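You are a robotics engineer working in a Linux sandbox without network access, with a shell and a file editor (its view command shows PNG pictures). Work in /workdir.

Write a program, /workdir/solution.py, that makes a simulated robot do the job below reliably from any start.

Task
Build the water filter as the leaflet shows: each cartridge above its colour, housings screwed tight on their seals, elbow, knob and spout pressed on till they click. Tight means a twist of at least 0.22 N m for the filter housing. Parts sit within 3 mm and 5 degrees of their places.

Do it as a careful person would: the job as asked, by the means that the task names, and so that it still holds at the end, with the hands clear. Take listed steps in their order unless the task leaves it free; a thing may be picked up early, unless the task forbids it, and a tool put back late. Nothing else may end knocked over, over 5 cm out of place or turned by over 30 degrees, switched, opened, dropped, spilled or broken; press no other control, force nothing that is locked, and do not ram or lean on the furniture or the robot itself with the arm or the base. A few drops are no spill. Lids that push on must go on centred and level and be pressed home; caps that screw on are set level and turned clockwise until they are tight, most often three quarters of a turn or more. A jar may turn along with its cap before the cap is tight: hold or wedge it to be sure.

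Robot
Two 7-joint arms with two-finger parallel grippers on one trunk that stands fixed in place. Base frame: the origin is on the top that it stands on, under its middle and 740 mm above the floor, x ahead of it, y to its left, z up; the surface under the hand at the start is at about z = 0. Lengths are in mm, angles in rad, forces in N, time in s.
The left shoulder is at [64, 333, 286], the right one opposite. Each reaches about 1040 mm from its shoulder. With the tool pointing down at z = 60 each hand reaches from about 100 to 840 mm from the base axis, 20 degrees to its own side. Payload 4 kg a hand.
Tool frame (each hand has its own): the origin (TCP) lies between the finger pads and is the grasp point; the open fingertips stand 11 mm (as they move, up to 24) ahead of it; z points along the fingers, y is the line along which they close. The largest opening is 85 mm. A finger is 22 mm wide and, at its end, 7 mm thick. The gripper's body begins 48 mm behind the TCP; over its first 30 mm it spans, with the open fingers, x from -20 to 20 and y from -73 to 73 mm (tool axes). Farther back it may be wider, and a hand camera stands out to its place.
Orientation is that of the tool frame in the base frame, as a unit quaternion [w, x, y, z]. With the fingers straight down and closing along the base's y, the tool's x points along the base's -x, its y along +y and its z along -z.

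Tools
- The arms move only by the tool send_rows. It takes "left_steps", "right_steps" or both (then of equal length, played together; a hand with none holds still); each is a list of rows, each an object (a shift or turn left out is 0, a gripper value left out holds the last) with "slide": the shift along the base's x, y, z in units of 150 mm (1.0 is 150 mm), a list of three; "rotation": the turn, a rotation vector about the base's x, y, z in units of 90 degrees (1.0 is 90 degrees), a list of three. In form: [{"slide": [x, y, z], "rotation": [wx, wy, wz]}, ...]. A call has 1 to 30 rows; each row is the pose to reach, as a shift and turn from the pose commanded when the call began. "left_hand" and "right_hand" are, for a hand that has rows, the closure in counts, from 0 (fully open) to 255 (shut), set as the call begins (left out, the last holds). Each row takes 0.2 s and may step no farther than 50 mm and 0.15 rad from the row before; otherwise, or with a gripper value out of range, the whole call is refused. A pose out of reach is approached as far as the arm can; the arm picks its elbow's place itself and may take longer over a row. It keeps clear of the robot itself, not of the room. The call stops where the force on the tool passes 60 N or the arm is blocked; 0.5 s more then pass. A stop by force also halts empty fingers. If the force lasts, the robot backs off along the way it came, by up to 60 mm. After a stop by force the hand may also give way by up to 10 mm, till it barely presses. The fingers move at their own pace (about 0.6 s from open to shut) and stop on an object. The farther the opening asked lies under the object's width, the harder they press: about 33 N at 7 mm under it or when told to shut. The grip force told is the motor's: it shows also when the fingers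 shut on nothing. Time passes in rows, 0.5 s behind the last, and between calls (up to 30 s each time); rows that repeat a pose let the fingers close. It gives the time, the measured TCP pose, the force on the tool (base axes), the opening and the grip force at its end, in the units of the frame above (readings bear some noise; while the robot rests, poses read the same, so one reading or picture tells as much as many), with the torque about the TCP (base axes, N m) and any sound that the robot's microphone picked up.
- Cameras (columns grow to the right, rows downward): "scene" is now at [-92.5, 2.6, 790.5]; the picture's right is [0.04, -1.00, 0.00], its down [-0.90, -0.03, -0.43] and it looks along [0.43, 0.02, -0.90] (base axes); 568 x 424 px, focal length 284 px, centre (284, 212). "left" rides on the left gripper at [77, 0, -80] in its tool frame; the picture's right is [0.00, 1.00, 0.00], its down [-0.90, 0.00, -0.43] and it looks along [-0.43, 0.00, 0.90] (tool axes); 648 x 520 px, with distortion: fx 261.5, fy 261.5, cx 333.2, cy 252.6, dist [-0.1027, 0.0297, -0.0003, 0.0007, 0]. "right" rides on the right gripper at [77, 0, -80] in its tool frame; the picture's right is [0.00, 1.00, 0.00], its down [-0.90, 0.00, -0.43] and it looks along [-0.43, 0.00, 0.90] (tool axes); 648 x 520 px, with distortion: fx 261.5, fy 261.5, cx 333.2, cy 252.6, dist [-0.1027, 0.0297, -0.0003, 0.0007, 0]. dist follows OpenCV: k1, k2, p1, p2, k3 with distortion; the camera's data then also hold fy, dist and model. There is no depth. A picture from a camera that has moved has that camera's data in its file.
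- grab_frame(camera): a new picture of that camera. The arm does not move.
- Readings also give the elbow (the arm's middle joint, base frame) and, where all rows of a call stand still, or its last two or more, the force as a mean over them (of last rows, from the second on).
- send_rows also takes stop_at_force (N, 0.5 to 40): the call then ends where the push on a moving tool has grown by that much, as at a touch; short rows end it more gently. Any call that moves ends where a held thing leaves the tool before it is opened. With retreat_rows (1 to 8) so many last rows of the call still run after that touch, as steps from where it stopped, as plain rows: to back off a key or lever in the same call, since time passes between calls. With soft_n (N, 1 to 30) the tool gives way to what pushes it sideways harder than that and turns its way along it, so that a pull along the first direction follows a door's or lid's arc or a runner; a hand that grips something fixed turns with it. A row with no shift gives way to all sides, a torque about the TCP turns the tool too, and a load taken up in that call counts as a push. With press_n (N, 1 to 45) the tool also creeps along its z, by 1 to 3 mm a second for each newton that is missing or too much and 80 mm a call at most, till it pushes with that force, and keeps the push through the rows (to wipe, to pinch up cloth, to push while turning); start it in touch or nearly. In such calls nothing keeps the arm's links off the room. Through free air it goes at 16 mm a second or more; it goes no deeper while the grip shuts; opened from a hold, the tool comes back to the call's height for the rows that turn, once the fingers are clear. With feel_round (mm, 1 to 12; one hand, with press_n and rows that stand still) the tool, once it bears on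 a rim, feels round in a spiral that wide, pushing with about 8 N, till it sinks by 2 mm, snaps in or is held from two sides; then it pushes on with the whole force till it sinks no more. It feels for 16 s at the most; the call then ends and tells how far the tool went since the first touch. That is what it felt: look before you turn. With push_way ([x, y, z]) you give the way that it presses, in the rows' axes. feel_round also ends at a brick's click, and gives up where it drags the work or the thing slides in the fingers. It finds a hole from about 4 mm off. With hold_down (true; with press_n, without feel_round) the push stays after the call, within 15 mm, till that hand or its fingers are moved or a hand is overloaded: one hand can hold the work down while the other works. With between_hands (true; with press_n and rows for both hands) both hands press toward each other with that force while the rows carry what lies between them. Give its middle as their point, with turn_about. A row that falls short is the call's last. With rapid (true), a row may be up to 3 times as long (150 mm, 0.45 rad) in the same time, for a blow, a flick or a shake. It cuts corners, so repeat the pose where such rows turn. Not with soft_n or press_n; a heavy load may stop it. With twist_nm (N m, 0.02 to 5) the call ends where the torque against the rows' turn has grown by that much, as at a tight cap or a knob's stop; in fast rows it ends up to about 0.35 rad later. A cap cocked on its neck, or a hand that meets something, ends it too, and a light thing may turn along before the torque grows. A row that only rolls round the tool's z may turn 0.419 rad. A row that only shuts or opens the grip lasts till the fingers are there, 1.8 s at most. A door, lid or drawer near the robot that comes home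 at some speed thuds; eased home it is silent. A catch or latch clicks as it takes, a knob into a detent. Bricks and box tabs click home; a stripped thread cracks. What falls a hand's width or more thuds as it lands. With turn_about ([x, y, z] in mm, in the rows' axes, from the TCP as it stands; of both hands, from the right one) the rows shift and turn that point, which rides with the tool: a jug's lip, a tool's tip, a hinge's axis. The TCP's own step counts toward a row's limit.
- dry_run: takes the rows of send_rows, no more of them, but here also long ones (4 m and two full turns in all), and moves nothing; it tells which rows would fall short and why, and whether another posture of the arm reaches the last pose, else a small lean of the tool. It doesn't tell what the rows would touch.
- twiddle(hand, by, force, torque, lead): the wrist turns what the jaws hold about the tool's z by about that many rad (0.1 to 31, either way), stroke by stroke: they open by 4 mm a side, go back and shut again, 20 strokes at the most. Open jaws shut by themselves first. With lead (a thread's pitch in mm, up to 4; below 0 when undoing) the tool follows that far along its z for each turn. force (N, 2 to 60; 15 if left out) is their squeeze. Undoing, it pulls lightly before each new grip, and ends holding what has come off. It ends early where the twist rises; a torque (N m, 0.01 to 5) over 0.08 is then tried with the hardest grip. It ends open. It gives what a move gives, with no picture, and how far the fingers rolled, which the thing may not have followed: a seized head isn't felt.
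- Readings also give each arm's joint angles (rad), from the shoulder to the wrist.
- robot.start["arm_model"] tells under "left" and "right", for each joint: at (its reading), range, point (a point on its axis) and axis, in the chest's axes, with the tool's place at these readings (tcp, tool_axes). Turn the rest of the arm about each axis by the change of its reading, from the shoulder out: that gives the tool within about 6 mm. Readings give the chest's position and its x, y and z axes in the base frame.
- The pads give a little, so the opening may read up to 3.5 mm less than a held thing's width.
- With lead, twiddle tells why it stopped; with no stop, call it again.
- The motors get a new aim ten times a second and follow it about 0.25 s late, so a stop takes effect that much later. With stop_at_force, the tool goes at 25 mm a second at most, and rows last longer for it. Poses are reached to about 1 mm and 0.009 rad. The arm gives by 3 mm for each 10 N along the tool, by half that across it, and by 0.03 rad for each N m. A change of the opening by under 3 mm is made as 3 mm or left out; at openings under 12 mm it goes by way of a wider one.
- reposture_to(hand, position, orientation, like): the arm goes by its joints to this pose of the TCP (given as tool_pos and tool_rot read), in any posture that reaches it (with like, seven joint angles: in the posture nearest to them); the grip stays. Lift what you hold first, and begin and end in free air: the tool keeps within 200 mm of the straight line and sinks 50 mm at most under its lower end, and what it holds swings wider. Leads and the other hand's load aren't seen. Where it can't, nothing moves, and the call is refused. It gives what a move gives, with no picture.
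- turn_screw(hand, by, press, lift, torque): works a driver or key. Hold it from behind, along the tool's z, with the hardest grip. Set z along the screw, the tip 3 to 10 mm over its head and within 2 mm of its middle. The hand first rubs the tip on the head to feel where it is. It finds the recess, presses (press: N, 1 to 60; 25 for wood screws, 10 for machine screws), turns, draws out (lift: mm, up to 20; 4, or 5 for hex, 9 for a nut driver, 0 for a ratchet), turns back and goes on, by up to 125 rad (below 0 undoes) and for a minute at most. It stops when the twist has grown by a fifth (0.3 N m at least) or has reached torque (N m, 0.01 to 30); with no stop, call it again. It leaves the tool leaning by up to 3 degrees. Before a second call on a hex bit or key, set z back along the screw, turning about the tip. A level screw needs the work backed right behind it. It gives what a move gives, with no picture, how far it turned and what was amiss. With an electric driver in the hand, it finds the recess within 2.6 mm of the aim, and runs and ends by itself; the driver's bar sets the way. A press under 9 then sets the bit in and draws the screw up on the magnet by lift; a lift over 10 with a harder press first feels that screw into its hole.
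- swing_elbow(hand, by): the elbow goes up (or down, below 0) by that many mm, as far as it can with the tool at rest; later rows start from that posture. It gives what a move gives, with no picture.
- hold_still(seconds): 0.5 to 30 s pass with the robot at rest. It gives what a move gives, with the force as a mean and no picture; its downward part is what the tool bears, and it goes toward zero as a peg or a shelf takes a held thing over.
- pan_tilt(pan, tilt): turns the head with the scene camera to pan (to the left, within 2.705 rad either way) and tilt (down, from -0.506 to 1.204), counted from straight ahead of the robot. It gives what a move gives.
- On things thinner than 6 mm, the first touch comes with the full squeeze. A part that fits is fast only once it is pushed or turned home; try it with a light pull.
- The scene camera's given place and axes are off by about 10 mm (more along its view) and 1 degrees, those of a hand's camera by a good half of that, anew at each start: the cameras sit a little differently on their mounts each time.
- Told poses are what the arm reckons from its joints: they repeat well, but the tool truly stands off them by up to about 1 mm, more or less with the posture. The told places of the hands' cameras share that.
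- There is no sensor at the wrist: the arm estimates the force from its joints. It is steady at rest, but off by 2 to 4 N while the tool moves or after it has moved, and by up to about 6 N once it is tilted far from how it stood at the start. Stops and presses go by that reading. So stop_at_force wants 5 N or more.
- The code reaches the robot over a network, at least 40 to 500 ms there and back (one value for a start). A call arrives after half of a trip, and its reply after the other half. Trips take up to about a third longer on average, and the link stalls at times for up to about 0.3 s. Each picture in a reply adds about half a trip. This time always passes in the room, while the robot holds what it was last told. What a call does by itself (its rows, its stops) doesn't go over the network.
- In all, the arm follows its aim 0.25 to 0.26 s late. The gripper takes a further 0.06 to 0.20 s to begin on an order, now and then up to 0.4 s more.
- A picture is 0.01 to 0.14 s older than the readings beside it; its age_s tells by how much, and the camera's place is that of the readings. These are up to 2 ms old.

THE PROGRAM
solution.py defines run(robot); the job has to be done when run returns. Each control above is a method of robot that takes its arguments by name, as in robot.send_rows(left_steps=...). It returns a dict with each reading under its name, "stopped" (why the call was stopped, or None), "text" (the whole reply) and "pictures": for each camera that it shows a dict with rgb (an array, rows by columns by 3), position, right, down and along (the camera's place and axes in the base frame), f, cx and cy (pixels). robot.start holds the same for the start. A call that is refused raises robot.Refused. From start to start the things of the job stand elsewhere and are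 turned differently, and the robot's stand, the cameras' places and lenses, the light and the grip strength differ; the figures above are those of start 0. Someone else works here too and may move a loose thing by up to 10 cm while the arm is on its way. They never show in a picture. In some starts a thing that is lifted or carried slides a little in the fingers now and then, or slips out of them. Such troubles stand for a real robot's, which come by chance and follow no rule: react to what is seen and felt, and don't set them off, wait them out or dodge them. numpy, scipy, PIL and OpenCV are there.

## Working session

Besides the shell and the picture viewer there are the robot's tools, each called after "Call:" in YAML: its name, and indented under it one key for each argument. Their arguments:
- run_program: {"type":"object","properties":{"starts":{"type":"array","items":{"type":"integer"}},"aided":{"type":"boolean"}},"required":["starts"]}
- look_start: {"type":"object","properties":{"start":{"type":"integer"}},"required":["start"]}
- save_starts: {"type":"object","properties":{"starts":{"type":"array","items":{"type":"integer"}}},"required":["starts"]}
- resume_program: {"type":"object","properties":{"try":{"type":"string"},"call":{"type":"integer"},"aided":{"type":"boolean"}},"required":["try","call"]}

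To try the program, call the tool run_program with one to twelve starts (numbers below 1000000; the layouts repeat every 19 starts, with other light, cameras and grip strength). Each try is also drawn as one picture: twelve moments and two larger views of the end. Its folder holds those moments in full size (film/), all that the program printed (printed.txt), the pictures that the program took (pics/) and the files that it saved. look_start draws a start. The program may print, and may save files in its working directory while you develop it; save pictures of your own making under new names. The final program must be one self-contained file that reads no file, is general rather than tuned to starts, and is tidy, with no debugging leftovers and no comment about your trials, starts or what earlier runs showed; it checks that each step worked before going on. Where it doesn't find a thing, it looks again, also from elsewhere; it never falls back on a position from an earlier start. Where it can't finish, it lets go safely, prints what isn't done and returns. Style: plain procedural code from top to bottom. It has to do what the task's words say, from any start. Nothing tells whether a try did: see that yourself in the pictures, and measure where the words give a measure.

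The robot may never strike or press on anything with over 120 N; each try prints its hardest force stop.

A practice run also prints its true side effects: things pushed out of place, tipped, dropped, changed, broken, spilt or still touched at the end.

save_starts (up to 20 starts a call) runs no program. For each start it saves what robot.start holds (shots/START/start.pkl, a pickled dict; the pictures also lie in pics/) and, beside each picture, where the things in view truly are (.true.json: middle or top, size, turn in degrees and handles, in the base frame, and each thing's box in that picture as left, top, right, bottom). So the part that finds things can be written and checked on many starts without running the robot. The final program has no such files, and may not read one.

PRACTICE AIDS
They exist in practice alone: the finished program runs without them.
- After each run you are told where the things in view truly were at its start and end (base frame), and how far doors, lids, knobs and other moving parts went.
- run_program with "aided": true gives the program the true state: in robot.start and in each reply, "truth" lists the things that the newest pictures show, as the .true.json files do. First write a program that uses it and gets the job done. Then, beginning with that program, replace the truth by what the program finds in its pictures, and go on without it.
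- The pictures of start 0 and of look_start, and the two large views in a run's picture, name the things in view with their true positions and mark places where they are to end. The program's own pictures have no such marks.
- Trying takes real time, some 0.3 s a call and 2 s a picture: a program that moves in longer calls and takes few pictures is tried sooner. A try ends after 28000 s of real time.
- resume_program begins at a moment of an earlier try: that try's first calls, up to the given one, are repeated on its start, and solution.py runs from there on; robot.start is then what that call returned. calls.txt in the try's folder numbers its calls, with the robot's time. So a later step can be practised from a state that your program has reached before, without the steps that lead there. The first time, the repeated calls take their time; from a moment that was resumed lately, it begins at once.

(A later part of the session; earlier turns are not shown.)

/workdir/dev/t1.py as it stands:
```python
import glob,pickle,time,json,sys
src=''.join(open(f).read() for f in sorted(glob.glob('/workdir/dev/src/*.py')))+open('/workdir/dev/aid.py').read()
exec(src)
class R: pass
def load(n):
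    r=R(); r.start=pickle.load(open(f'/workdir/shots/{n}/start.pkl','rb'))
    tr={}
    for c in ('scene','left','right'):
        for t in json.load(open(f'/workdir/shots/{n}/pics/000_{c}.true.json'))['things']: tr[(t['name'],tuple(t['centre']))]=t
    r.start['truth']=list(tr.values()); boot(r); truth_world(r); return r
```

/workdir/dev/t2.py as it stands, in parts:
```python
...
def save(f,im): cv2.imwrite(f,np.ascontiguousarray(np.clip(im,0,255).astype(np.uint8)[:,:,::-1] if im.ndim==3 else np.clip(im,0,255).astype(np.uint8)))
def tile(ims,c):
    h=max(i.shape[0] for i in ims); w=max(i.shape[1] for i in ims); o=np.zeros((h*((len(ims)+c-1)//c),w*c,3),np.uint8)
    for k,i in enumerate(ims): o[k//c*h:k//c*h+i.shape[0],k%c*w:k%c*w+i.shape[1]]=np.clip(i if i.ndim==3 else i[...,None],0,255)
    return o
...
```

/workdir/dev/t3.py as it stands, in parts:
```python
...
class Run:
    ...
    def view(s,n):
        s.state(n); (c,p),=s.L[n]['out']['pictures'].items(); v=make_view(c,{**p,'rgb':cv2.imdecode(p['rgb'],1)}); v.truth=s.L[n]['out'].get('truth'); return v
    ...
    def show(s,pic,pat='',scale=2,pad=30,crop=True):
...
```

```bash
cd /workdir/dev; cat src/50_job.py
```

```text
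# ---------------------------------------------------------------- handling parts

DOWN = [0, 0, -1]
ENTRY = {"seal": 8, "cartridge": 16, "housing": 6, "knob": 12, "elbow": 14, "spout": 14}  # a part meets its place this high


def refind(hand, thing):
    """Measures a part from where the hand is; gives up the approach if it or a neighbour has been moved."""
    view = look(hand)
    moved = [other for other in S.things if other.kind in TAKES and other.pose is not None and other.seat is None
             and other is not thing and seems_gone(other, view)]
    if not confirm(thing, [view]):
        moved.append(thing)
    for other in moved:
        lose(other)
    if moved:
        raise Setback(f"the {moved[0].name} is not where it was")


def pick_up(thing, pick):
    hand, grip = pick.hand, pick.grip
    S.hand = hand
    set_width(hand, pick.opening)
    travel(hand, pick.joints, back(thing.pose @ pick.hold, 50))
    for distance in (25, 0):
        refind(hand, thing)
        tool = back(thing.pose @ pick.hold, distance)
        if glide(hand, tool, 6, stop_at_force=25)["stopped"] and np.linalg.norm(tool_pose(hand)[:3, 3] - tool[:3, 3]) > 3:
            lose(thing)
            raise Setback(f"the hand met something on its way to the {thing.name}")
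    if thing.kind == "seal" and abs(pick.hold[2, 1]) < 0.1:  # the fingertips go down till they just touch what the seal lies on
        glide(hand, back(tool, -2), 1)
        send(hand, [(max(tool_pose(hand)[2, 3] - back(tool, -2)[2, 3], 0) * UP, np.zeros(3))])
    set_width(hand, 0)
    if abs(width_of(hand) - grip.width - 1) > 4:
        set_width(hand, pick.opening)
        lose(thing)
        raise Setback(f"the {thing.name} was not gripped as meant")
    view, tool = look(hand), tool_pose(hand)
    thing.pose, thing.width = tool @ inverse(pick.hold), width_of(hand)
    if thing.kind != "seal":  # a seal centres itself between the pads
        confirm(thing, [view], 1)
    thing.in_hand = thing.looks = inverse(tool) @ thing.pose
    thing.pose, thing.fallen, thing.taken_at, S.held[hand], S.clicked = None, False, tool, thing, False
    if thing.kind != "seal":
        thing.looks = fit_held(hand, view, thing.in_hand)[0]
    note("looks", thing, tool @ thing.looks, 0)  #dev
    glide(hand, shift(z=50) @ tool, 8)


def fit_held(hand, view, start, slip=(0, 0, 0), swing=0.5):
    """Fits the held part's pose in the tool's frame, from a start that has slipped between the pads: along x and z,
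    and about y. Also gives the share of its outline that fits, less a toll for how far it has slipped."""
    thing, tool = S.held[hand], tool_pose(hand)
    pinch = shift(z=tip_reach(thing.width) - 8)
    slipped = pinch @ shift(slip[0], 0, slip[1]) @ turn("y", slip[2]) @ inverse(pinch) @ start
    pose, share = fit([view], thing, tool @ slipped, [1, 0.3, 1, 0.3, swing, 0.3], (6, 4, 3, 2, 2), tool @ pinch)
    change = inverse(tool @ pinch) @ pose @ inverse(thing.looks) @ pinch
    toll = min(0.01 * np.linalg.norm(change[:3, 3]), 0.08) + min(0.02 * angle_between(change[:3, 2], UP), 0.14)
    return inverse(tool) @ pose, share - toll


def measure_seal(hand, view):
    """Looks how a held seal has swung about the place where it is pinched."""
    seal, tool = S.held[hand], tool_pose(hand)
    pinch = tool @ shift(z=tip_reach(7) - 2.5)
    fits = [fit([view], seal, pinch @ turn("x", swing) @ inverse(pinch) @ tool @ seal.looks, [0.3, 0.3, 0.4, 6, 3, 2],
                (6, 4, 3, 2, 2), pinch) for swing in (0, -8, 8)]
    pose, share = best_of(fits)
    note("held prior", seal, tool @ seal.looks, 0)  #dev
    note("held fit", seal, pose, share)  #dev
    if share > 0.6:
        seal.in_hand, view.held = inverse(tool) @ pose, [(seal, pose)]


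def measure_held(hand, view):
    """Looks whether the part has slid or swung between the fingers since it was gripped, and allows for that."""
    thing, tool = S.held[hand], tool_pose(hand)
    if thing.kind == "seal":
        return measure_seal(hand, view)
    unmoved = fit([view], thing, tool @ thing.looks, np.full(6, 0.01), (2,))[1]
    fits = [fit_held(hand, view, thing.looks)]
    for reach, enough in ((6, 0.8), (24, 0.5)):
        if max(unmoved, best_of(fits)[1]) < enough:
            slides = range(-reach, reach + 1, 6)
            fits += [fit_held(hand, view, thing.looks, (x, z, 0)) for x, z in product(slides, slides) if 0 < np.hypot(x, z) < reach + 4]
            fits += [fit_held(hand, view, start, (0, 0, angle), 2)
                     for start in (thing.looks, best_of(fits)[0]) for angle in (0, -7, 7, -14, 14, -22, 22)]
    looks, share = best_of(fits)
    note(f"held {len(fits)} prior", thing, tool @ thing.in_hand, unmoved)  #dev
    if share > max(unmoved + 0.08, 0.3):
        thing.in_hand, thing.looks = looks @ inverse(thing.looks) @ thing.in_hand, looks
        view.held = [(thing, tool @ looks)]
        note("SLID", thing, tool @ thing.in_hand, share)  #dev


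def carry(hand, targets, costs, support, tries=2):
    """Takes the held part over the best of the targets, lines it up just above it, and gives that target."""
    thing = S.held[hand]
    measure_held(hand, look(hand))
    put = choose_put(hand, thing, thing.in_hand, thing.width, targets, costs)
    if not put:
        raise Setback(f"the {thing.name} cannot be put down as it is held")
    target = put.target
    travel(hand, put.joints, shift(z=RISE[thing.kind]) @ target @ inverse(thing.in_hand))
    if support is None and thing.kind not in ROUND and target[2, 2] > 0.9:
        support = S.board
    low = ENTRY[thing.kind] * (support is not None) + 4
    for height in (low + 4, low):
        view = look(hand)
        measure_held(hand, view)
        if support:
            before = support.pose
            seen = confirm(support, [view], 0.7, 0.3)
            if not seen and not (tries and relocate(support)):
                raise Setback(f"the {support.name} is not where it was")
            target = support.pose @ inverse(before) @ target
            if not seen:
                return carry(hand, [target], np.zeros(1), support, tries - 1)
        tool = target @ inverse(thing.in_hand)
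        glide(hand, shift(z=max(tool_pose(hand)[2, 3] - tool[2, 3], height)) @ tool)
        glide(hand, shift(z=height) @ tool, 8)
    return target, support


def height_over(hand, target):
    return (tool_pose(hand) @ S.held[hand].in_hand)[2, 3] - target[2, 3]


def press(hand, force, **options):
    send(hand, stand_still(8), press_n=force, push_way=DOWN, **options)


def lower(hand, target, into_hole):
    """Sets the held part down, feeling for the hole if it meets a rim."""
    thing = S.held[hand]
    glide(hand, shift(z=-1) @ target @ inverse(thing.in_hand), 1.5, stop_at_force=8)
    if height_over(hand, target) > 1.5 and not S.clicked:
        press(hand, 6)
    if into_hole and height_over(hand, target) > ENTRY[thing.kind] / 2 and not S.clicked:
        press(hand, 10, feel_round=5)
    if height_over(hand, target) > 8 and not S.clicked:
        measure_held(hand, look(hand))
        if height_over(hand, target) > 8:
            raise Setback(f"the {thing.name} does not go down into its place")


def let_go(hand, pose, spare=10):
    thing, S.held[hand] = S.held[hand], None
    thing.pose = pose
    set_width(hand, thing.width + spare)


def draw_back(hand):
    glide(hand, back(tool_pose(hand), 50), 10)


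def set_aside(hand, targets, costs):
    """Leaves the held part at one of these resting places."""
    thing = S.held[hand]
    target, support = carry(hand, targets, costs, None)
    lower(hand, target, support is not None)
    let_go(hand, shift(z=-target[2, 3]) @ target if thing.kind == "seal" else target)
    draw_back(hand)
    refind(hand, thing)


def get_clear():
    """After a setback: takes the working hand out of what it was in, and sets down what it holds."""
    hand = S.hand
    thing, tool = S.held[hand], tool_pose(hand)
    if thing:
        if tool[2, 3] < 250:
            glide(hand, shift(z=RISE[thing.kind]) @ tool, 8)
        targets, costs = resting_places(thing, tool @ thing.in_hand)
        as_taken = shift(*-thing.taken_at[:3, 3]) @ thing.taken_at
        points = np.vstack([place(thing.in_hand, points_of(thing.kind)), finger_balls(thing.width + 9)[:, :3]])
        as_taken[2, 3] = -place(as_taken, points)[:, 2].min()
        spares = [turned @ as_taken @ thing.in_hand for spot in free_spots(thing) for turned in turned_round(spot, 45)]
        set_aside(hand, targets + spares, np.r_[costs, np.full(len(spares), 25)])
    elif tool[2, 3] < 200:
        draw_back(hand)


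def give_up():
    """Leaves the hands empty; a part that finds no resting place is set down on what is under it."""
    try:
        get_clear()
    except Setback:
        hand = S.hand
        if S.held[hand]:
            glide(hand, shift(z=-tool_pose(hand)[2, 3]) @ tool_pose(hand), 5, stop_at_force=8)
            let_go(hand, None)
        draw_back(hand)


# ---------------------------------------------------------------- seating parts

def seal_as_it_lies(hand, seal):
    """How a seal is seen round its neck, flat on the deck or hung askew on the rim, and the share of its outline that fits."""
    view = look(hand)
    confirm(S.base, [view], 1)
    fits = [fit([view], seal, seal.pose, [0.7, 0.7, 0.3, 0.3, 0.3, 0.1], (4, 3, 2, 2))]
    for angle, (out, up, tilt) in product(range(0, 360, 45), ((0, 10, 14), (-3, 13.5, 24))):
        hung = seal.pose @ turn("z", angle) @ shift(out, 0, up) @ turn("y", -tilt) @ shift(z=-2.7)
        fits.append(fit([view], seal, hung, [1, 1, 2, 6, 6, 0.1], (4, 3, 2, 2)))
    note(f"flat {fits[0][1]:.2f}", seal, *best_of(fits))  #dev
    return best_of(fits)


def pat(hand, seal, angle):
    """Presses a seal's high side, which lies in that direction, down to the rim, then outward and on down the neck."""
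    ways = list(product((0, 180), (0, -15, 15)))
    tools = [shift(*seal.pose[:3, 3] + 45 * UP) @ turn("z", angle + 90 + flip) @ turn("y", 180 - tilt) @ shift(z=-tip_reach(38))
             for flip, tilt in ways]
    set_width(hand, 38)
    if go_to_one_of(hand, tools, [abs(tilt) / 3 for _, tilt in ways], 5):
        above = tool_pose(hand)
        glide(hand, shift(z=-28) @ above, 2.5, stop_at_force=10)
        set_width(hand, 46)
        glide(hand, shift(z=-39) @ above, 2, stop_at_force=10)
        glide(hand, shift(z=25) @ above, 10)


def seat_seal(hand, seal, target):
    """Hooks the seal's far side over the neck, draws it snug, levels it and lets it drop. If it hangs askew, pats it down."""
    level = hooked(target, seal.in_hand, 0, 0)
    near_side = (level @ seal.in_hand)[2, 3] + 2.5
    last_tilt = np.clip(1.35 * (near_side - NECK_TOP + 2.5), 0, 10)  # keeps the far side under the rim
    note(f"VAR lean {np.degrees(np.arcsin(abs(seal.looks[1, 2]))):.0f} near {near_side:.1f} tilt {last_tilt:.1f}")  #dev
    for tilt, beyond, height, step in ((14, 4.5, 8, 8), (14, 4.5, 0, 2), (14, -1.5, 0, 1), (last_tilt, -3, 0, 0.5)):
        glide(hand, shift(z=height) @ hooked(target, seal.in_hand, tilt, beyond), step)
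    let_go(hand, shift(z=DECK - target[2, 3]) @ target, 7)
    seal.seat = inverse(S.base.pose) @ seal.pose
    glide(hand, shift(z=65) @ level, 8)
    for pats_left in range(4, -1, -1):
        pose, share = seal_as_it_lies(hand, seal)
        if share > 0.6 and middle_of("seal", pose)[2] < DECK + 7:
            return
        if share < 0.4 or not pats_left:
            break
        pat(hand, seal, heading(-pose[:3, 2]))
    lose(seal)
    raise Setback("the seal does not lie flat round its neck")


def seat_cartridge(hand, cartridge, target):
    lower(hand, target, True)
    press(hand, 8)
    let_go(hand, target)
    draw_back(hand)


def roll(hand, angle):
    tool = tool_pose(hand)
    send(hand, [(np.zeros(3), tool[:3, 2] * angle * k / 8) for k in range(1, 9)])


def seat_housing(hand, housing, target):
    """Sets the housing level on the thread and turns it clockwise till it is tight, which takes two turns."""
    lower(hand, target, True)
    let_go(hand, target)
    grips = [target @ grip.tool for grip in grips_of("housing")[0]]
    glide(hand, min(grips, key=lambda tool: angle_between(tool[:3, 0], tool_pose(hand)[:3, 0])))
    rolled = 0
    for _ in range(4):
        reply = call("twiddle", hand=hand, by=16, force=30, torque=0.35, lead=3)
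        rolled += reply["fingers rolled"]
        if "torque asked for" in str(reply["stopped"]) and rolled > 11.5:
            break
        if rolled > 25:
            break
    if not 11.5 < rolled <= 25:
        call("twiddle", hand=hand, by=-min(rolled + 2, 16), force=30, lead=-3)
        set_width(hand, 70)
        raise Setback("the housing does not come tight")
    housing.pose = shift(z=-6) @ target
    if joints_of(hand)[6] * S.arms[hand].axes[6] @ S.arms[hand].tool[:3, 2] > 2.5:  # the wrist is near its stop
        roll(hand, -0.4)
    set_width(hand, 0)
    roll(hand, 0.2)
    set_width(hand, 70)
    draw_back(hand)


def press_till_click(hand, forces):
    for force in forces:
        if not S.clicked:
            press(hand, force)


def press_home(hand, part, target):
    """Presses a part home with the grip, and lets go; if the fingers slide first, presses with their tips on its shoulder."""
    press_till_click(hand, (16, 22, 28))
    tool = tool_pose(hand)
    let_go(hand, shift(z=-1) @ target)
    draw_back(hand)
    if not S.clicked:
        if part.kind == "spout":
            tool = shift(z=38) @ target @ inverse(part.in_hand)
            glide(hand, back(tool, 50))
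            glide(hand, tool, 8)
            set_width(hand, 13)
        else:
            top = target @ shift(z=points_of(part.kind)[:, 2].max())
            set_width(hand, 0)
            glide(hand, shift(*(top[:3, 3] - tool[:3, 3] - (tip_reach(0) + 4) * tool[:3, 2])) @ tool, 8)
        press_till_click(hand, (20, 30, 40))
        glide(hand, shift(z=6) @ tool_pose(hand), 3)
        set_width(hand, 35)
        draw_back(hand)
    if not S.clicked:
        raise Setback(f"the {part.name} did not click")


def turn_of(part):
    """By how many degrees a pressed-on part is seen to be turned from the way in which it should point."""
    views = look_round(*part.pose[:2, 3])
    confirm(S.base, views, 1.5)
    fits = [fit(views, part, part.pose @ turn("z", angle), [0.5, 0.5, 0.5, 0.3, 0.3, 10], (4, 3, 2, 2), part.pose)
            for angle in (0, -8, 8, -16, 16)]
    pose, share = best_of(fits)
    note("turn", part, pose, share)  #dev
    return heading((inverse(part.pose) @ pose)[:3, 0]) * (share > 0.45)


def seat_click(hand, part, target):
    """Presses a part on till it clicks. If it then points the wrong way, turns it about its stem and presses it home again."""
    lower(hand, target, True)
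    joints = joints_of(hand)
    press_home(hand, part, target)
    part.seat = inverse(S.base.pose) @ part.pose
    for _ in range(0 if part.kind in ROUND else 3):
        angle = turn_of(part)
        if abs(angle) < 3:
            break
        tool = part.pose @ turn("z", angle) @ inverse(part.in_hand)
        set_width(hand, part.width + 10)
        travel(hand, converge(hand, joints[None], back(tool, 50), 6)[0][0], back(tool, 50))
        glide(hand, tool, 6, stop_at_force=25)
        set_width(hand, 0)
        glide(hand, part.pose @ turn("z", -1.5 * np.sign(angle)) @ inverse(part.in_hand), 1)
        S.held[hand] = part
        press_home(hand, part, shift(z=1) @ part.pose)


SEATING = {"seal": seat_seal, "cartridge": seat_cartridge, "housing": seat_housing,
           "knob": seat_click, "elbow": seat_click, "spout": seat_click}


def check_seated(hand, part):
    """Looks whether the base has shifted and, for a part that was not felt to go fast, whether it sits in its place."""
    part.seat, views = inverse(S.base.pose) @ part.pose, [look(hand)]
    if not confirm(S.base, views, 1.5):
        relocate(S.base)
    note("seated", part, part.pose, 0)  #dev
    if part.kind != "cartridge":
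        return
    for again in (False, True):
        views = look_round(*part.pose[:2, 3]) if again else views
        pose, share = fit(views, part, part.pose, [1, 1, 1, 1.5, 1.5, 5], (6, 4, 3, 2, 2))
        if share > 0.35 and apart(part.kind, pose, part.pose) < 4:
            return
    lose(part)
    raise Setback(f"the {part.name} is not seen in its place")


def in_the_way(part, goal):
    """Whether a loose part lies where something is to be put."""
    balls = balls_of(part.kind)
    centres = place(part.pose, balls[:, :3]) - goal[:3, 3]
    return ((np.hypot(centres[:, 0], centres[:, 1]) - balls[:, 3] < 27) & (centres[:, 2] > -25)).any()


def fell_into_place(parts, place_on_base):
    """Whether one of these seals lies flat round the neck already."""
    seat = shift(*place_on_base[:2, 3], DECK)
    for part in parts:
        if part.kind == "seal" and apart("seal", part.pose, S.base.pose @ seat) < 4:
            part.seat, part.pose = seat, S.base.pose @ seat
            return True
    return False


def next_move(parts, goals):
    """The part, of some that are alike, that is easiest to take on to the goals, and its next move.

    Other loose parts are moved first if they are in the way, would get walled in, or leave no room for a grip.
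    """
    others = [other for other in S.things if other.kind in TAKES and other.pose is not None and other.seat is None
              and other not in parts]
    for other in others:
        walled_in = parts[0].kind == "cartridge" != other.kind and gets_walled_in(other)
        move = (walled_in or in_the_way(other, goals()[0])) and plan_clearing(other)
        if move:
            return other, move
    options, parts = [], [part for part in parts if in_the_way(part, goals()[0])] or parts
    for part in sorted(parts, key=lambda part: (part.pose[2, 2] < 0.9, distance_between(part, S.base))):
        if not any(move and move.last for _, move in options):
            options.append((part, plan_next_move(part, goals())))
    for other in sorted(others, key=lambda other: distance_between(other, parts[0])):
        if not any(move for _, move in options) and distance_between(other, parts[0]) < 130:
            options.append((other, plan_clearing(other)))
    options = [(part, move) for part, move in options if move] or [(parts[0], plan_clearing(parts[0]))]
    if not options[0][1]:
        raise Setback(f"no grip found for the {parts[0].name}")
    return min(options, key=lambda option: option[1].cost)


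def install(name, place_on_base):
    """Takes one of the loose parts of that name to a place on the base and seats it. Tells whether that worked."""
    parts = [part for part in S.things if part.name == name and part.seat is None]

    def goals():
        goal = S.base.pose @ place_on_base
        return turned_round(goal) if parts[0].kind in ROUND else [goal]

    setbacks, stuck = 0, False
    for _ in range(24):
        S.doubt = 1.5 * max(setbacks - 1, 0)
        try:
            if stuck:
                get_clear()
            stuck = False
            for part in S.things:
                if part.pose is None and (part in parts or part.last_seen is not None):
                    search(part)
            if any(part.seat is not None for part in parts) or fell_into_place(parts, place_on_base):
                return True
            part, move = next_move(parts, goals)
            hand = move.pick.hand
            note(f"move {part.name} {hand} {move.pick.grip.family} open {move.pick.opening} last {move.last} cost {move.cost:.1f}")  #dev
            pick_up(part, move.pick)
            if move.last:
                SEATING[part.kind](hand, part, carry(hand, goals(), np.zeros(len(goals())), S.base)[0])
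                check_seated(hand, part)
                return True
            set_aside(hand, move.targets, move.costs)
            parts = [part] if part in parts else parts
        except Setback as why:
            print(f"{name}: {why}")
            note(f"SETBACK {why}")  #dev
            for part in parts:
                if part.seat is not None and not S.clicked:
                    lose(part)
            setbacks, stuck = setbacks + 1, True
            if setbacks > 8:
                break
    return False


# ---------------------------------------------------------------- the job

THINGS = [("base", "filter base", ("white",)), ("board", "seal board", ("orange",)),
          *[("housing", "housing", ("blue", "bluish"))] * 3,
          *[("cartridge", f"{paint} cartridge", (paint,)) for paint in ("orange", "black", "white")],
          ("knob", "knob", ("red",)), ("elbow", "elbow", ("blue",)), *[("seal", "seal", ("black",))] * 3,
          ("spout", "spout", ("grey",))]


class Thing(SimpleNamespace):
    """A thing on the table. Its pose is None while it is held or lost; its seat is its pose on the base."""
    __eq__ = object.__eq__
    pose = in_hand = looks = taken_at = width = seat = last_seen = None
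    fallen = False


def begin(robot):
    S.robot, S.read, S.dice = robot, dict(robot.start), np.random.default_rng(0)
    S.arms = {hand: learn_arm(robot.start["arm_model"][hand], np.array(robot.start["chest position"])) for hand in HANDS}
    S.tints = {camera: [] for camera in ("scene", *HANDS)}
    S.mounts = {camera: np.zeros(6) for camera in S.tints}
    S.things = [Thing(kind=kind, name=name, paints=paints) for kind, name, paints in THINGS]
    S.base, S.board = S.things[:2]
    S.held, S.barred = dict.fromkeys(HANDS), {hand: [] for hand in HANDS}
    S.hand, S.clutter, S.doubt, S.clicked = "left", None, 0, False


def steps_of_job(colours):
    """The leaflet's steps: each part's name and where it is let down on the base."""
    return ([("seal", shift(0, y, NECK_TOP + 0.3)) for y in NECKS]
            + [(f"{colour} cartridge", shift(0, y, DECK)) for colour, y in zip(colours, NECKS)]
            + [("housing", shift(0, y, 45)) for y in NECKS]
            + [("knob", shift(*STEM, 39)), ("elbow", shift(*INLET, 37) @ turn("z", 180)),
               ("spout", shift(*OUTLET, 37) @ turn("z", 180))])


def run(robot):
    begin(robot)
    for _ in range(3):
        try:
            find_base_from_head()
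            survey()
            steps = steps_of_job(read_bars())
            break
        except Setback as why:
            print("Looking round:", why)
            note(f"SETBACK {why}")  #dev
    else:
        print("Not done: nothing is built")
        return
    while steps and install(*steps[0]):
        steps.pop(0)
    try:
        if steps:
            print("Not done:", ", ".join(name for name, _ in steps))
            give_up()
        for hand in HANDS:
            park(hand)
    except Setback as why:
        print("Could not draw back:", why)
```

```bash
cd /workdir/dev; cat t3.py; cat dbg.py; cat resume.py; cat x3.py; cat mk.sh; cat ed.py; cat a3.py
```

```text
# viewer for runs made with dev/dbg.py
exec(open('/workdir/dev/t2.py').read())
import re,os
def note(*a): pass
def note_call(*a): pass
class Run:
    def __init__(s,name):
        s.dir=glob.glob(f'/workdir/runs/{name}')[0]; s.L=pickle.load(open(s.dir+'/log.pkl','rb')); r=R(); r.start=s.L[0]['out']
        if 'arm_model' not in r.start: r.start['arm_model']=pickle.load(open('/workdir/shots/0/start.pkl','rb'))['arm_model']
        begin(r); S.wall=500; S.furniture=[]
        if os.path.exists(s.dir+'/notes.pkl'):
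            d=pickle.load(open(s.dir+'/notes.pkl','rb')); s.notes=d['notes']; S.mounts=d['mounts']; S.wall=d['wall']; S.base_place=d['base_place']; s.heights=d['heights']
        else:
            l=[l for l in open(s.dir+'/dbg.txt') if ' mounts ' in l][0]; S.mounts=eval(l[l.index('{'):l.index('}')+1],{'array':np.array})
        s.pics=[i for i,l in enumerate(s.L) if l['name']=='grab_frame']
        for i in s.pics[:16]: s.view(i)
    def state(s,n):
        for l in s.L[:n+1]:
            if l['out']: S.read.update({k:v for k,v in l['out'].items() if k!='pictures'})
    def view(s,n):
        s.state(n); (c,p),=s.L[n]['out']['pictures'].items(); v=make_view(c,{**p,'rgb':cv2.imdecode(p['rgb'],1)}); v.truth=s.L[n]['out'].get('truth'); return v
    def world(s,nt):
        S.things=[Thing(kind=k,name=n,pose=p,paints=THINGS[i][2]) for i,(k,n,p) in enumerate(nt['world'])]; S.base,S.board=S.things[:2]; S.held=dict.fromkeys(HANDS)
        for h,(k,n,ih,w) in nt['held'].items():
            t=[t for t in S.things if t.name==n and t.pose is None][0]; t.in_hand=ih; t.width=w; S.held[h]=t
    def clutter(s):
        cell=6.; field=ndimage.distance_transform_edt((np.arange(75)+.5)*cell>s.heights[...,None],cell)-cell/2
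        S.clutter=SimpleNamespace(origin=np.r_[EVERYWHERE[0],cell/2],cell=cell,field=field.astype(np.float32))
    def show(s,pic,pat='',scale=2,pad=30,crop=True):
        nts=[nt for nt in s.notes if nt['pic']==pic and re.search(pat,nt['text']+' '+nt['name']) and nt['pose'] is not None]
        if nts: s.world(nts[-1])
        v=s.view(pic); T=[]
        for nt in nts:
            c=[t for t in S.things if t.name==nt['name']]; t=min(c,key=lambda t:-1 if t.pose is None else np.linalg.norm(t.pose[:3,3]-nt['pose'][:3,3])); T.append((t,nt['pose']))
        im=cv2.resize(v.rgb,None,fx=scale,fy=scale,interpolation=cv2.INTER_CUBIC); al=[]
        for t,p in T:
            e=edges_of(v,t,p,2)
            if e:
                al.append(e.spots)
                for u,o,w in zip(e.spots,e.offsets,e.weights): cv2.circle(im,tuple(int(round(x)) for x in (u+.5)*scale-.5),1,(255,0,0) if w>.5 and abs(o)<1.2 else (255,255,0),-1)
        if crop and al:
            al=np.vstack(al); a=np.maximum((al.min(0)-pad)*scale,0).astype(int); b=((al.max(0)+pad)*scale).astype(int); im=im[a[1]:b[1],a[0]:b[0]]
        return im

# ---- dev instrumentation (never in the final build)
import pickle, time
np.set_printoptions(precision=2,suppress=True,linewidth=200)
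DBG=SimpleNamespace(f=None,truth={},log=[],t0=time.time(),n=0,pic=0,notes=[])
TRUE_NAME={'housing':'filter housing','seal':'housing seal','white cartridge':'sediment cartridge','black cartridge':'carbon cartridge','orange cartridge':'mineral cartridge','knob':'valve knob','elbow':'inlet elbow','spout':'swivel spout'}
def note(text,thing=None,pose=None,share=0):
    if DBG.f is None: DBG.f=open('dbg.txt','w')
    s=f"{DBG.n:4d} p{DBG.pic:03d} {S.read.get('clock',0):6.1f} {text}"
    if thing is not None:
        DBG.notes.append(dict(n=DBG.n,pic=DBG.pic,text=text,name=thing.name,kind=thing.kind,pose=pose,share=share,world=[(t.kind,t.name,t.pose) for t in S.things],held={h:(t.kind,t.name,t.in_hand,t.width) for h,t in S.held.items() if t}))
        s+=f' {thing.name}'
        if pose is not None:
            m=(pose@shift(*{'elbow':(8.75,0,21),'spout':(22.5,0,65),'base':(0,0,25),'board':(0,0,12),'housing':(0,0,46),'cartridge':(0,0,40),'knob':(0,0,11.5),'seal':(0,0,2.5)}[thing.kind]))[:3,3]
            s+=f" {share:.2f} at {m[0]:.1f},{m[1]:.1f},{m[2]:.1f} tilt {angle_between(pose[:3,2],UP):.1f} yaw {heading(pose[:3,0]):.1f}"
            c=DBG.truth.get(TRUE_NAME.get(thing.name,thing.name))
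            if c:
                t=min(c,key=lambda t:np.linalg.norm(m-t['centre'])); d=m-t['centre']
                s+=f" | err {d[0]:.1f},{d[1]:.1f},{d[2]:.1f} true tilt {t['tilt']} yaw {t['yaw']}"
    DBG.f.write(s+'\n'); DBG.f.flush()
def note_call(name,a,r):
    h=a.get('hand') or ('left' if 'left_steps' in a else 'right')
    opts={k:v for k,v in a.items() if k in('press_n','feel_round','stop_at_force','by','left_hand','right_hand')}
    if r.get('stopped') or r.get('heard') or 'press_n' in a or name=='twiddle' or a.get(h+'_hand')==255:
        note(f"  {name} {h} {opts} p {r[h+'_tool_pos']} F {r[h+'_contact_force']} w {r[h+'_grip_width']} {r.get('heard') or ''} {str(r.get('stopped') or '')[:110]} {r.get('fingers rolled','')}")
class Rec:
    def __init__(s,robot):
        s._r=robot; s.start=robot.start; s.Refused=robot.Refused; DBG.log.append(dict(name='start',args={},out=robot.start)); s.see(robot.start,True)
    def see(s,r,keep):
        new={}
        for t in r.get('truth') or []: new.setdefault(t['name'],[]).append(t)
        for k,v in new.items(): DBG.truth[k]=v+[u for u in DBG.truth.get(k,[]) if len(v)<3 and k in('filter housing','housing seal') and all(np.linalg.norm(np.subtract(u['centre'],w['centre']))>5 for w in v)][:3-len(v)]
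    def __getattr__(s,n):
        f=getattr(s._r,n)
        def g(**k):
            DBG.n+=1
            try: r=f(**k)
            except s.Refused as e:
                DBG.log.append(dict(name=n,args=k,out=None,err=str(e))); note('  REFUSED '+str(e)[:150]); raise
            if n=='grab_frame': DBG.pic=DBG.n; s.see(r,False)
            o=dict(r)
            if o.get('pictures'): o['pictures']={c:{**p,'rgb':cv2.imencode('.png',p['rgb'])[1]} for c,p in o['pictures'].items()}
            DBG.log.append(dict(name=n,args=k,out=o)); return r
        return g
_run=run
def run(robot):
    try: _run(Rec(robot))
    finally:
        pickle.dump(DBG.log,open('log.pkl','wb')); pickle.dump(dict(notes=DBG.notes,mounts=S.mounts,wall=getattr(S,'wall',0),heights=getattr(S,'dev_heights',None),base_place=getattr(S,'base_place',None)),open('notes.pkl','wb')); print('real',round(time.time()-DBG.t0),'cpu',round(time.process_time()))
# ---- dev: restore the knowledge of an earlier try
def restore(robot,name,n):
    d='/workdir/runs/'+name; N=pickle.load(open(d+'/notes.pkl','rb')); old=pickle.load(open('/workdir/shots/0/start.pkl','rb'))
    L=pickle.load(open(d+'/log.pkl','rb')); st={}
    for l in L[:n+1]:
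        if l['out']: st.update({k:v for k,v in l['out'].items() if k!='pictures'})
    robot.start={**st,**robot.start}; rec=Rec(robot); begin(rec); S.mounts=N['mounts']; S.base_place=N['base_place']; fence_in(N['wall'],S.base_place[0]); S.furniture=S.furniture[:1]
    for l in [l for l in L if l['name']=='grab_frame'][:16]:
        (c,p),=l['out']['pictures'].items(); make_view(c,{**p,'rgb':cv2.imdecode(p['rgb'],1)})
    S.dev_heights=N['heights']; cell=6.; field=ndimage.distance_transform_edt((np.arange(75)+.5)*cell>N['heights'][...,None],cell)-cell/2
    S.clutter=SimpleNamespace(origin=np.r_[EVERYWHERE[0],cell/2],cell=cell,field=field.astype(np.float32))
    nt=[t for t in N['notes'] if t['n']<=n][-1]
    for t,(k,_,p) in zip(S.things,nt['world']):
        t.pose=p
    for t in S.things[2:]:
        if t.pose is not None:
            s=inverse(S.base.pose)@t.pose
            if abs(s[0,3])<30 and abs(s[1,3])<150 and s[2,3]>30 and s[2,2]>.99: t.seat=s
    for h,(k,nm,ih,w) in nt['held'].items():
        t=[t for t in S.things if t.name==nm and t.pose is None][0]; t.in_hand=t.looks=ih; t.width=w; S.held[h]=t; S.hand=h
def run(robot):
    try: restore(robot,*FROM); body()
    finally:
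        pickle.dump(DBG.log,open('log.pkl','wb')); pickle.dump(dict(notes=DBG.notes,mounts=S.mounts,wall=getattr(S,'wall',0),heights=getattr(S,'dev_heights',None),base_place=getattr(S,'base_place',None)),open('notes.pkl','wb'))
exec(open('/workdir/dev/resume.py').read())
FROM=('048_start16',1160)
def body():
    sp=S.things[-1]; hand='left'; tool=tool_pose(hand); q=joints_of(hand)
    def see(t):
        v=look(hand); note(t,sp,sp.pose,0)
    glide(hand,back(tool,-50),8); set_width(hand,0); see('gripped')
    t0=tool_pose(hand); c=shift(*sp.pose[:3,3])
    for a in (2,4,6,8):
        r=glide(hand,c@turn('z',a)@inverse(c)@t0,2); note(f"{r['left_torque']} {r['left_contact_force']}"); see(f'turned {a}')
    for f in (16,22,28):
        if press(hand,f): break
    see('pressed'); set_width(hand,33); draw_back(hand); see('free')
    call('hold_still',seconds=10); see('later')
    top=sp.pose@shift(20,0,80)
    look_from([hand],[camera_over(top[:3,3],190,0,a) for a in range(0,360,30)],np.zeros(12)); note('top',sp,sp.pose,0)
    for side in (0,45,90,135,180):
        for lean,dist in ((60,190),(35,210)):
            if look_aslant(HANDS,shift(*top[:3,3])@turn('z',side),dist,(0,15,-15),(lean,lean-10)): note('side',sp,sp.pose,0)
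#!/bin/bash
# mk.sh -> dev build with notes;  mk.sh final -> clean build;  mk.sh X -> dev build + dev/X.py
cd /workdir
if [ "$1" = final ]; then cat dev/src/*.py | grep -v '  #dev$' > solution.py; else cat dev/src/*.py dev/dbg.py > solution.py; [ -n "$1" ] && cat dev/$1.py >> solution.py; fi
python -c "import ast;ast.parse(open('solution.py').read())"
def sub(f,a,b):
    f='/workdir/dev/src/'+f; s=open(f).read(); assert s.count(a)==1,(f,a,s.count(a)); open(f,'w').write(s.replace(a,b))
def between(f,a,b,new):
    f='/workdir/dev/src/'+f; s=open(f).read(); assert s.count(a)==1,(f,a,s.count(a)); i=s.index(a); j=s.index(b,i+1) if b else len(s); open(f,'w').write(s[:i]+new+s[j:])
# offline job on a surveyed world
exec(open('t3.py').read())
def wload(k):
    f=f'worlds/{k}.pkl'
    if not os.path.exists(f):
        d=sorted(g for g in glob.glob('/workdir/runs/027_start*') if int(g.split('start')[1])%19==k)[0]
        n=pickle.load(open(d+'/notes.pkl','rb')); L=pickle.load(open(d+'/log.pkl','rb')); rd={}
        for l in L:
            if l['out']: rd.update({a:b for a,b in l['out'].items() if a!='pictures'})
        pickle.dump(dict(world=[x for x in n['notes'] if x['text']=='found'][-1]['world'],heights=n['heights'],wall=n['wall'],base_place=n['base_place'],read=rd,start=L[0]['out']),open(f,'wb'))
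    w=pickle.load(open(f,'rb')); r=R(); r.start=w['start']; begin(r); S.read=dict(w['read']); S.wall=w['wall']; S.base_place=w['base_place']
    for t,(a,b,p) in zip(S.things,w['world']): t.pose=p
    r.heights=w['heights']; Run.clutter(r); S.heights=w['heights']; x=S.base_place[0]; S.furniture=[block((x+380,-900,0),(1200,900,1200))]
def offline(k,verbose=False):
    wload(k); out=[]; T=0
    for name,pl in steps_of_job(['white','black','orange']):
        parts=[p for p in S.things if p.name==name and p.seat is None]
        goals=lambda: turned_round(S.base.pose@pl) if parts[0].kind in ROUND else [S.base.pose@pl]
        s=name[:5]+':'; t0=time.process_time()
        for _ in range(6):
            try: part,m=next_move(parts,goals)
            except Setback as e: s+='FAIL'; part=parts[0]; break
            put=choose_put(m.pick.hand,part,inverse(m.pick.hold),m.pick.grip.width,m.targets,m.costs)
            s+=f'{m.pick.hand[0]}{m.pick.grip.tilt}({m.cost:.0f})'; S.read[m.pick.hand+'_joint angles']=put.joints
            if m.last: break
            part.pose=put.target; parts=[part] if part in parts else parts; s+='<'+part.name[:5]+'>' if part not in parts else ''
        part.pose=S.base.pose@pl@shift(z={'seal':-18,'housing':-6}.get(part.kind,0)); part.seat=pl; dt=time.process_time()-t0
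        out.append(s+(f'[{dt:.0f}s]' if dt>8 else ''))
    print(k,' '.join(out),flush=True)
if __name__=='__main__':
    for k in sys.argv[1:]: offline(int(k))
```

```bash
cd /workdir/runs/050_start12; cat printed.txt | head -30; grep -v "^ *[0-9]* *[0-9.]* *\(reposture\|  guess\)" dbg.txt | grep -n "elbow" | head -40; ls . film
```

```text
black cartridge: the black cartridge slipped out of the fingers
housing: the housing is not where it was
elbow: the elbow slipped out of the fingers
elbow: no grip found for the elbow
elbow: no grip found for the elbow
elbow: no grip found for the elbow
elbow: no grip found for the elbow
elbow: no grip found for the elbow
elbow: no grip found for the elbow
elbow: no grip found for the elbow
elbow: no grip found for the elbow
Not done: elbow, spout
real 2250 cpu 327
16:  97 p097  148.9   guess 0.95 False elbow 0.93 at 472.6,513.9,9.1 tilt 90.6 yaw 40.5 | err -0.4,-0.1,1.1 true tilt 90 yaw 41.0
17:  97 p097  148.9   guess 0.86 False elbow 0.54 at 477.8,514.3,9.0 tilt 89.9 yaw 132.3 | err 4.8,0.3,1.0 true tilt 90 yaw 41.0
39:  97 p097  148.9 found elbow 0.00 at 472.6,513.9,9.1 tilt 90.6 yaw 40.5 | err -0.4,-0.1,1.1 true tilt 90 yaw 41.0
217: 509 p509  930.3 confirm elbow 0.00 at 472.6,513.9,9.1 tilt 90.6 yaw 40.5 | err -0.4,-0.1,1.1 true tilt 90 yaw 41.0
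303: 708 p708 1412.5 move elbow left (2, 90, 0, 270) open 58.5 last False cost 22.3
304: 728 p728 1460.9 confirm elbow 0.87 at 472.4,513.6,9.3 tilt 90.6 yaw 40.9 | err -0.6,-0.4,1.3 true tilt 90 yaw 41.0
305: 730 p730 1463.1 confirm elbow 0.77 at 472.8,513.8,9.5 tilt 90.5 yaw 41.3 | err -0.2,-0.2,1.5 true tilt 90 yaw 41.0
307: 733 p733 1467.2 confirm elbow 0.68 at 472.6,514.3,10.0 tilt 90.0 yaw 41.4 | err -0.4,0.3,2.0 true tilt 90 yaw 41.0
308: 733 p733 1467.2 looks elbow 0.00 at 472.2,514.8,10.8 tilt 90.2 yaw 41.4 | err -0.8,0.8,2.8 true tilt 90 yaw 41.0
309: 735 p735 1469.9 held 1 prior elbow 0.81 at 472.7,513.6,60.3 tilt 90.0 yaw 41.4 | err -0.3,-0.4,2.3 true tilt 90 yaw 41.0
310: 744 p744 1483.0 held 16 prior elbow 0.79 at 301.0,17.4,43.3 tilt 90.0 yaw 45.0 | err -0.0,1.4,1.3 true tilt 90 yaw 46.0
311: 747 p747 1487.9 held 1 prior elbow 0.78 at 301.6,16.8,16.7 tilt 90.1 yaw 45.0 | err 0.6,0.8,1.7 true tilt 90 yaw 45.0
313: 754 p754 1497.0 confirm elbow 0.90 at 302.5,16.0,9.0 tilt 90.0 yaw 45.4 | err 0.5,-0.0,1.0 true tilt 90 yaw 44.0
314: 754 p754 1497.0 move elbow right (2, 45, 180, 270) open 58.5 last False cost 13.5
315: 768 p768 1527.8 confirm elbow 0.86 at 303.4,15.0,9.3 tilt 90.9 yaw 42.5 | err 1.4,-1.0,1.3 true tilt 90 yaw 44.0
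316: 770 p770 1530.0 confirm elbow 0.88 at 304.6,14.0,9.2 tilt 91.2 yaw 43.2 | err 2.6,-2.0,1.2 true tilt 90 yaw 44.0
318: 773 p773 1533.6 confirm elbow 0.43 at 308.1,15.2,13.9 tilt 89.6 yaw 41.8 | err 7.1,-3.8,4.9 true tilt 90 yaw -126.0
319: 773 p773 1533.6 looks elbow 0.00 at 307.3,15.5,13.5 tilt 89.2 yaw 44.0 | err 6.3,-3.5,4.5 true tilt 90 yaw -126.0
320: 775 p775 1536.3 held 16 prior elbow 0.13 at 304.5,14.0,59.9 tilt 91.0 yaw 43.1 | err 6.5,-4.0,4.9 true tilt 92 yaw -93.0
321: 775 p775 1536.3 SLID elbow 0.55 at 301.7,17.0,55.3 tilt 91.0 yaw 43.1 | err 3.7,-1.0,0.3 true tilt 92 yaw -93.0
323: 782 p775 1552.8 SETBACK the elbow slipped out of the fingers
327: 822 p822 1616.3   guess 0.96 False elbow 0.89 at 429.5,357.3,8.8 tilt 90.3 yaw 7.7 | err -0.5,0.3,0.8 true tilt 90 yaw 8.0
328: 822 p822 1616.3   guess 0.87 False elbow 0.42 at 431.5,356.7,8.8 tilt 89.9 yaw 103.9 | err 1.5,-0.3,0.8 true tilt 90 yaw 8.0
329: 822 p822 1616.3 refound elbow 0.00 at 429.5,357.3,8.8 tilt 90.3 yaw 7.7 | err -0.5,0.3,0.8 true tilt 90 yaw 8.0
330: 822 p822 1616.3 SETBACK no grip found for the elbow
331: 822 p822 1616.3 SETBACK no grip found for the elbow
332: 822 p822 1616.3 SETBACK no grip found for the elbow
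333: 822 p822 1616.3 SETBACK no grip found for the elbow
334: 822 p822 1616.3 SETBACK no grip found for the elbow
335: 822 p822 1616.3 SETBACK no grip found for the elbow
336: 822 p822 1616.3 SETBACK no grip found for the elbow
337: 822 p822 1616.3 SETBACK no grip found for the elbow
.:
calls.txt
dbg.txt
film
film.png
log.pkl
notes.pkl
pics
printed.txt
solution.py

film:
00_0s.png
01_42s.png
02_75s.png
03_124s.png
04_227s.png
05_354s.png
06_494s.png
07_691s.png
08_902s.png
09_1145s.png
10_1345s.png
11_1639s.png
```

```bash
cd /workdir/runs/050_start12; sed -n 300,331p dbg.txt; cd /workdir/dev; cat > c20.py <<'E'
exec(open('t3.py').read())
R_=Run('050_start12')
ims=[R_.show(p,'elbow',2,60) for p in (754,768,770,773,775)]
ims.append(R_.view(822).rgb)
save('/tmp/a.png',tile(ims,3))
E
grep -n "def tile" -A12 t2.py t1.py 2>/dev/null | head -30; python c20.py
```

```text
 705 p699 1409.3   send_rows right {'press_n': 28} p [342.3, 112.0, 67.7] F [-5.0, -7.5, 27.5] w 26.5 snap  
 708 p708 1412.5 confirm filter base 0.81 at 364.4,260.2,25.0 tilt 0.0 yaw -0.2 | err 0.4,0.2,0.0 true tilt 0 yaw -90.0
 708 p708 1412.5 seated knob 0.00 at 340.0,117.3,49.5 tilt 0.0 yaw -30.2 | err 1.0,0.3,-0.5 true tilt 0 yaw -92.0
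 708 p708 1412.5 move elbow left (2, 90, 0, 270) open 58.5 last False cost 22.3
 728 p728 1460.9 confirm elbow 0.87 at 472.4,513.6,9.3 tilt 90.6 yaw 40.9 | err -0.6,-0.4,1.3 true tilt 90 yaw 41.0
 730 p730 1463.1 confirm elbow 0.77 at 472.8,513.8,9.5 tilt 90.5 yaw 41.3 | err -0.2,-0.2,1.5 true tilt 90 yaw 41.0
 732 p730 1467.2   send_rows left {'left_hand': 255} p [480.4, 506.1, 26.1] F [-2.3, 0.8, 1.3] w 34.7   
 733 p733 1467.2 confirm elbow 0.68 at 472.6,514.3,10.0 tilt 90.0 yaw 41.4 | err -0.4,0.3,2.0 true tilt 90 yaw 41.0
 733 p733 1467.2 looks elbow 0.00 at 472.2,514.8,10.8 tilt 90.2 yaw 41.4 | err -0.8,0.8,2.8 true tilt 90 yaw 41.0
 735 p735 1469.9 held 1 prior elbow 0.81 at 472.7,513.6,60.3 tilt 90.0 yaw 41.4 | err -0.3,-0.4,2.3 true tilt 90 yaw 41.0
 744 p744 1483.0 held 16 prior elbow 0.79 at 301.0,17.4,43.3 tilt 90.0 yaw 45.0 | err -0.0,1.4,1.3 true tilt 90 yaw 46.0
 747 p747 1487.9 held 1 prior elbow 0.78 at 301.6,16.8,16.7 tilt 90.1 yaw 45.0 | err 0.6,0.8,1.7 true tilt 90 yaw 45.0
 751 p747 1493.8   send_rows left {'press_n': 6} p [309.0, 7.8, 26.5] F [-1.8, 0.2, 5.7] w 34.7   
 754 p754 1497.0 confirm elbow 0.90 at 302.5,16.0,9.0 tilt 90.0 yaw 45.4 | err 0.5,-0.0,1.0 true tilt 90 yaw 44.0
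 754 p754 1497.0 move elbow right (2, 45, 180, 270) open 58.5 last False cost 13.5
 768 p768 1527.8 confirm elbow 0.86 at 303.4,15.0,9.3 tilt 90.9 yaw 42.5 | err 1.4,-1.0,1.3 true tilt 90 yaw 44.0
 770 p770 1530.0 confirm elbow 0.88 at 304.6,14.0,9.2 tilt 91.2 yaw 43.2 | err 2.6,-2.0,1.2 true tilt 90 yaw 44.0
 772 p770 1533.6   send_rows right {'right_hand': 255} p [322.1, 1.8, 31.8] F [4.6, 3.2, 11.8] w 34.0   
 773 p773 1533.6 confirm elbow 0.43 at 308.1,15.2,13.9 tilt 89.6 yaw 41.8 | err 7.1,-3.8,4.9 true tilt 90 yaw -126.0
 773 p773 1533.6 looks elbow 0.00 at 307.3,15.5,13.5 tilt 89.2 yaw 44.0 | err 6.3,-3.5,4.5 true tilt 90 yaw -126.0
 775 p775 1536.3 held 16 prior elbow 0.13 at 304.5,14.0,59.9 tilt 91.0 yaw 43.1 | err 6.5,-4.0,4.9 true tilt 92 yaw -93.0
 775 p775 1536.3 SLID elbow 0.55 at 301.7,17.0,55.3 tilt 91.0 yaw 43.1 | err 3.7,-1.0,0.3 true tilt 92 yaw -93.0
 782 p775 1552.8   reposture_to right {} p [497.9, 267.3, 220.3] F [-2.1, -0.4, -2.6] w 0.0 thud stopped (right hand): the held thing left the tool; the commanded pose is now the measured one 
 782 p775 1552.8 SETBACK the elbow slipped out of the fingers
 822 p822 1616.3 confirm filter base 0.79 at 363.3,260.3,25.0 tilt 0.0 yaw -0.1 | err -0.7,0.3,0.0 true tilt 0 yaw -90.0
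 822 p822 1616.3 confirm seal board 0.86 at 248.1,256.7,12.0 tilt 0.0 yaw -6.8 | err -0.9,-0.3,-0.0 true tilt 0 yaw -97.0
 822 p822 1616.3 confirm spout 0.69 at 446.9,42.0,8.8 tilt 94.0 yaw 100.9 | err -1.1,-1.0,-0.2 true tilt 94 yaw 21.0
 822 p822 1616.3   guess 0.96 False elbow 0.89 at 429.5,357.3,8.8 tilt 90.3 yaw 7.7 | err -0.5,0.3,0.8 true tilt 90 yaw 8.0
 822 p822 1616.3   guess 0.87 False elbow 0.42 at 431.5,356.7,8.8 tilt 89.9 yaw 103.9 | err 1.5,-0.3,0.8 true tilt 90 yaw 8.0
 822 p822 1616.3 refound elbow 0.00 at 429.5,357.3,8.8 tilt 90.3 yaw 7.7 | err -0.5,0.3,0.8 true tilt 90 yaw 8.0
 822 p822 1616.3 SETBACK no grip found for the elbow
 822 p822 1616.3 SETBACK no grip found for the elbow
t2.py:18:def tile(ims,c):
t2.py-19-    h=max(i.shape[0] for i in ims); w=max(i.shape[1] for i in ims); o=np.zeros((h*((len(ims)+c-1)//c),w*c,3),np.uint8)
t2.py-20-    for k,i in enumerate(ims): o[k//c*h:k//c*h+i.shape[0],k%c*w:k%c*w+i.shape[1]]=np.clip(i if i.ndim==3 else i[...,None],0,255)
t2.py-21-    return o
t2.py-22-def overlay(v,things,scale=3,reach=2,crop=True,pad=20):
t2.py-23-    im=cv2.resize(v.rgb,None,fx=scale,fy=scale,interpolation=cv2.INTER_CUBIC); al=[]
t2.py-24-    for t in things:
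t2.py-25-        e=edges_of(v,t,t.pose,reach)
t2.py-26-        if e:
t2.py-27-            al.append(e.spots)
t2.py-28-            for u,n,o,w in zip(e.spots,e.normals,e.offsets,e.weights):
t2.py-29-                cv2.circle(im,tuple(int(round(x)) for x in (u+.5)*scale-.5),1,(255,0,0) if w>.5 and abs(o)<1.2 else (255,255,0),-1)
t2.py-30-    if crop and al:
```

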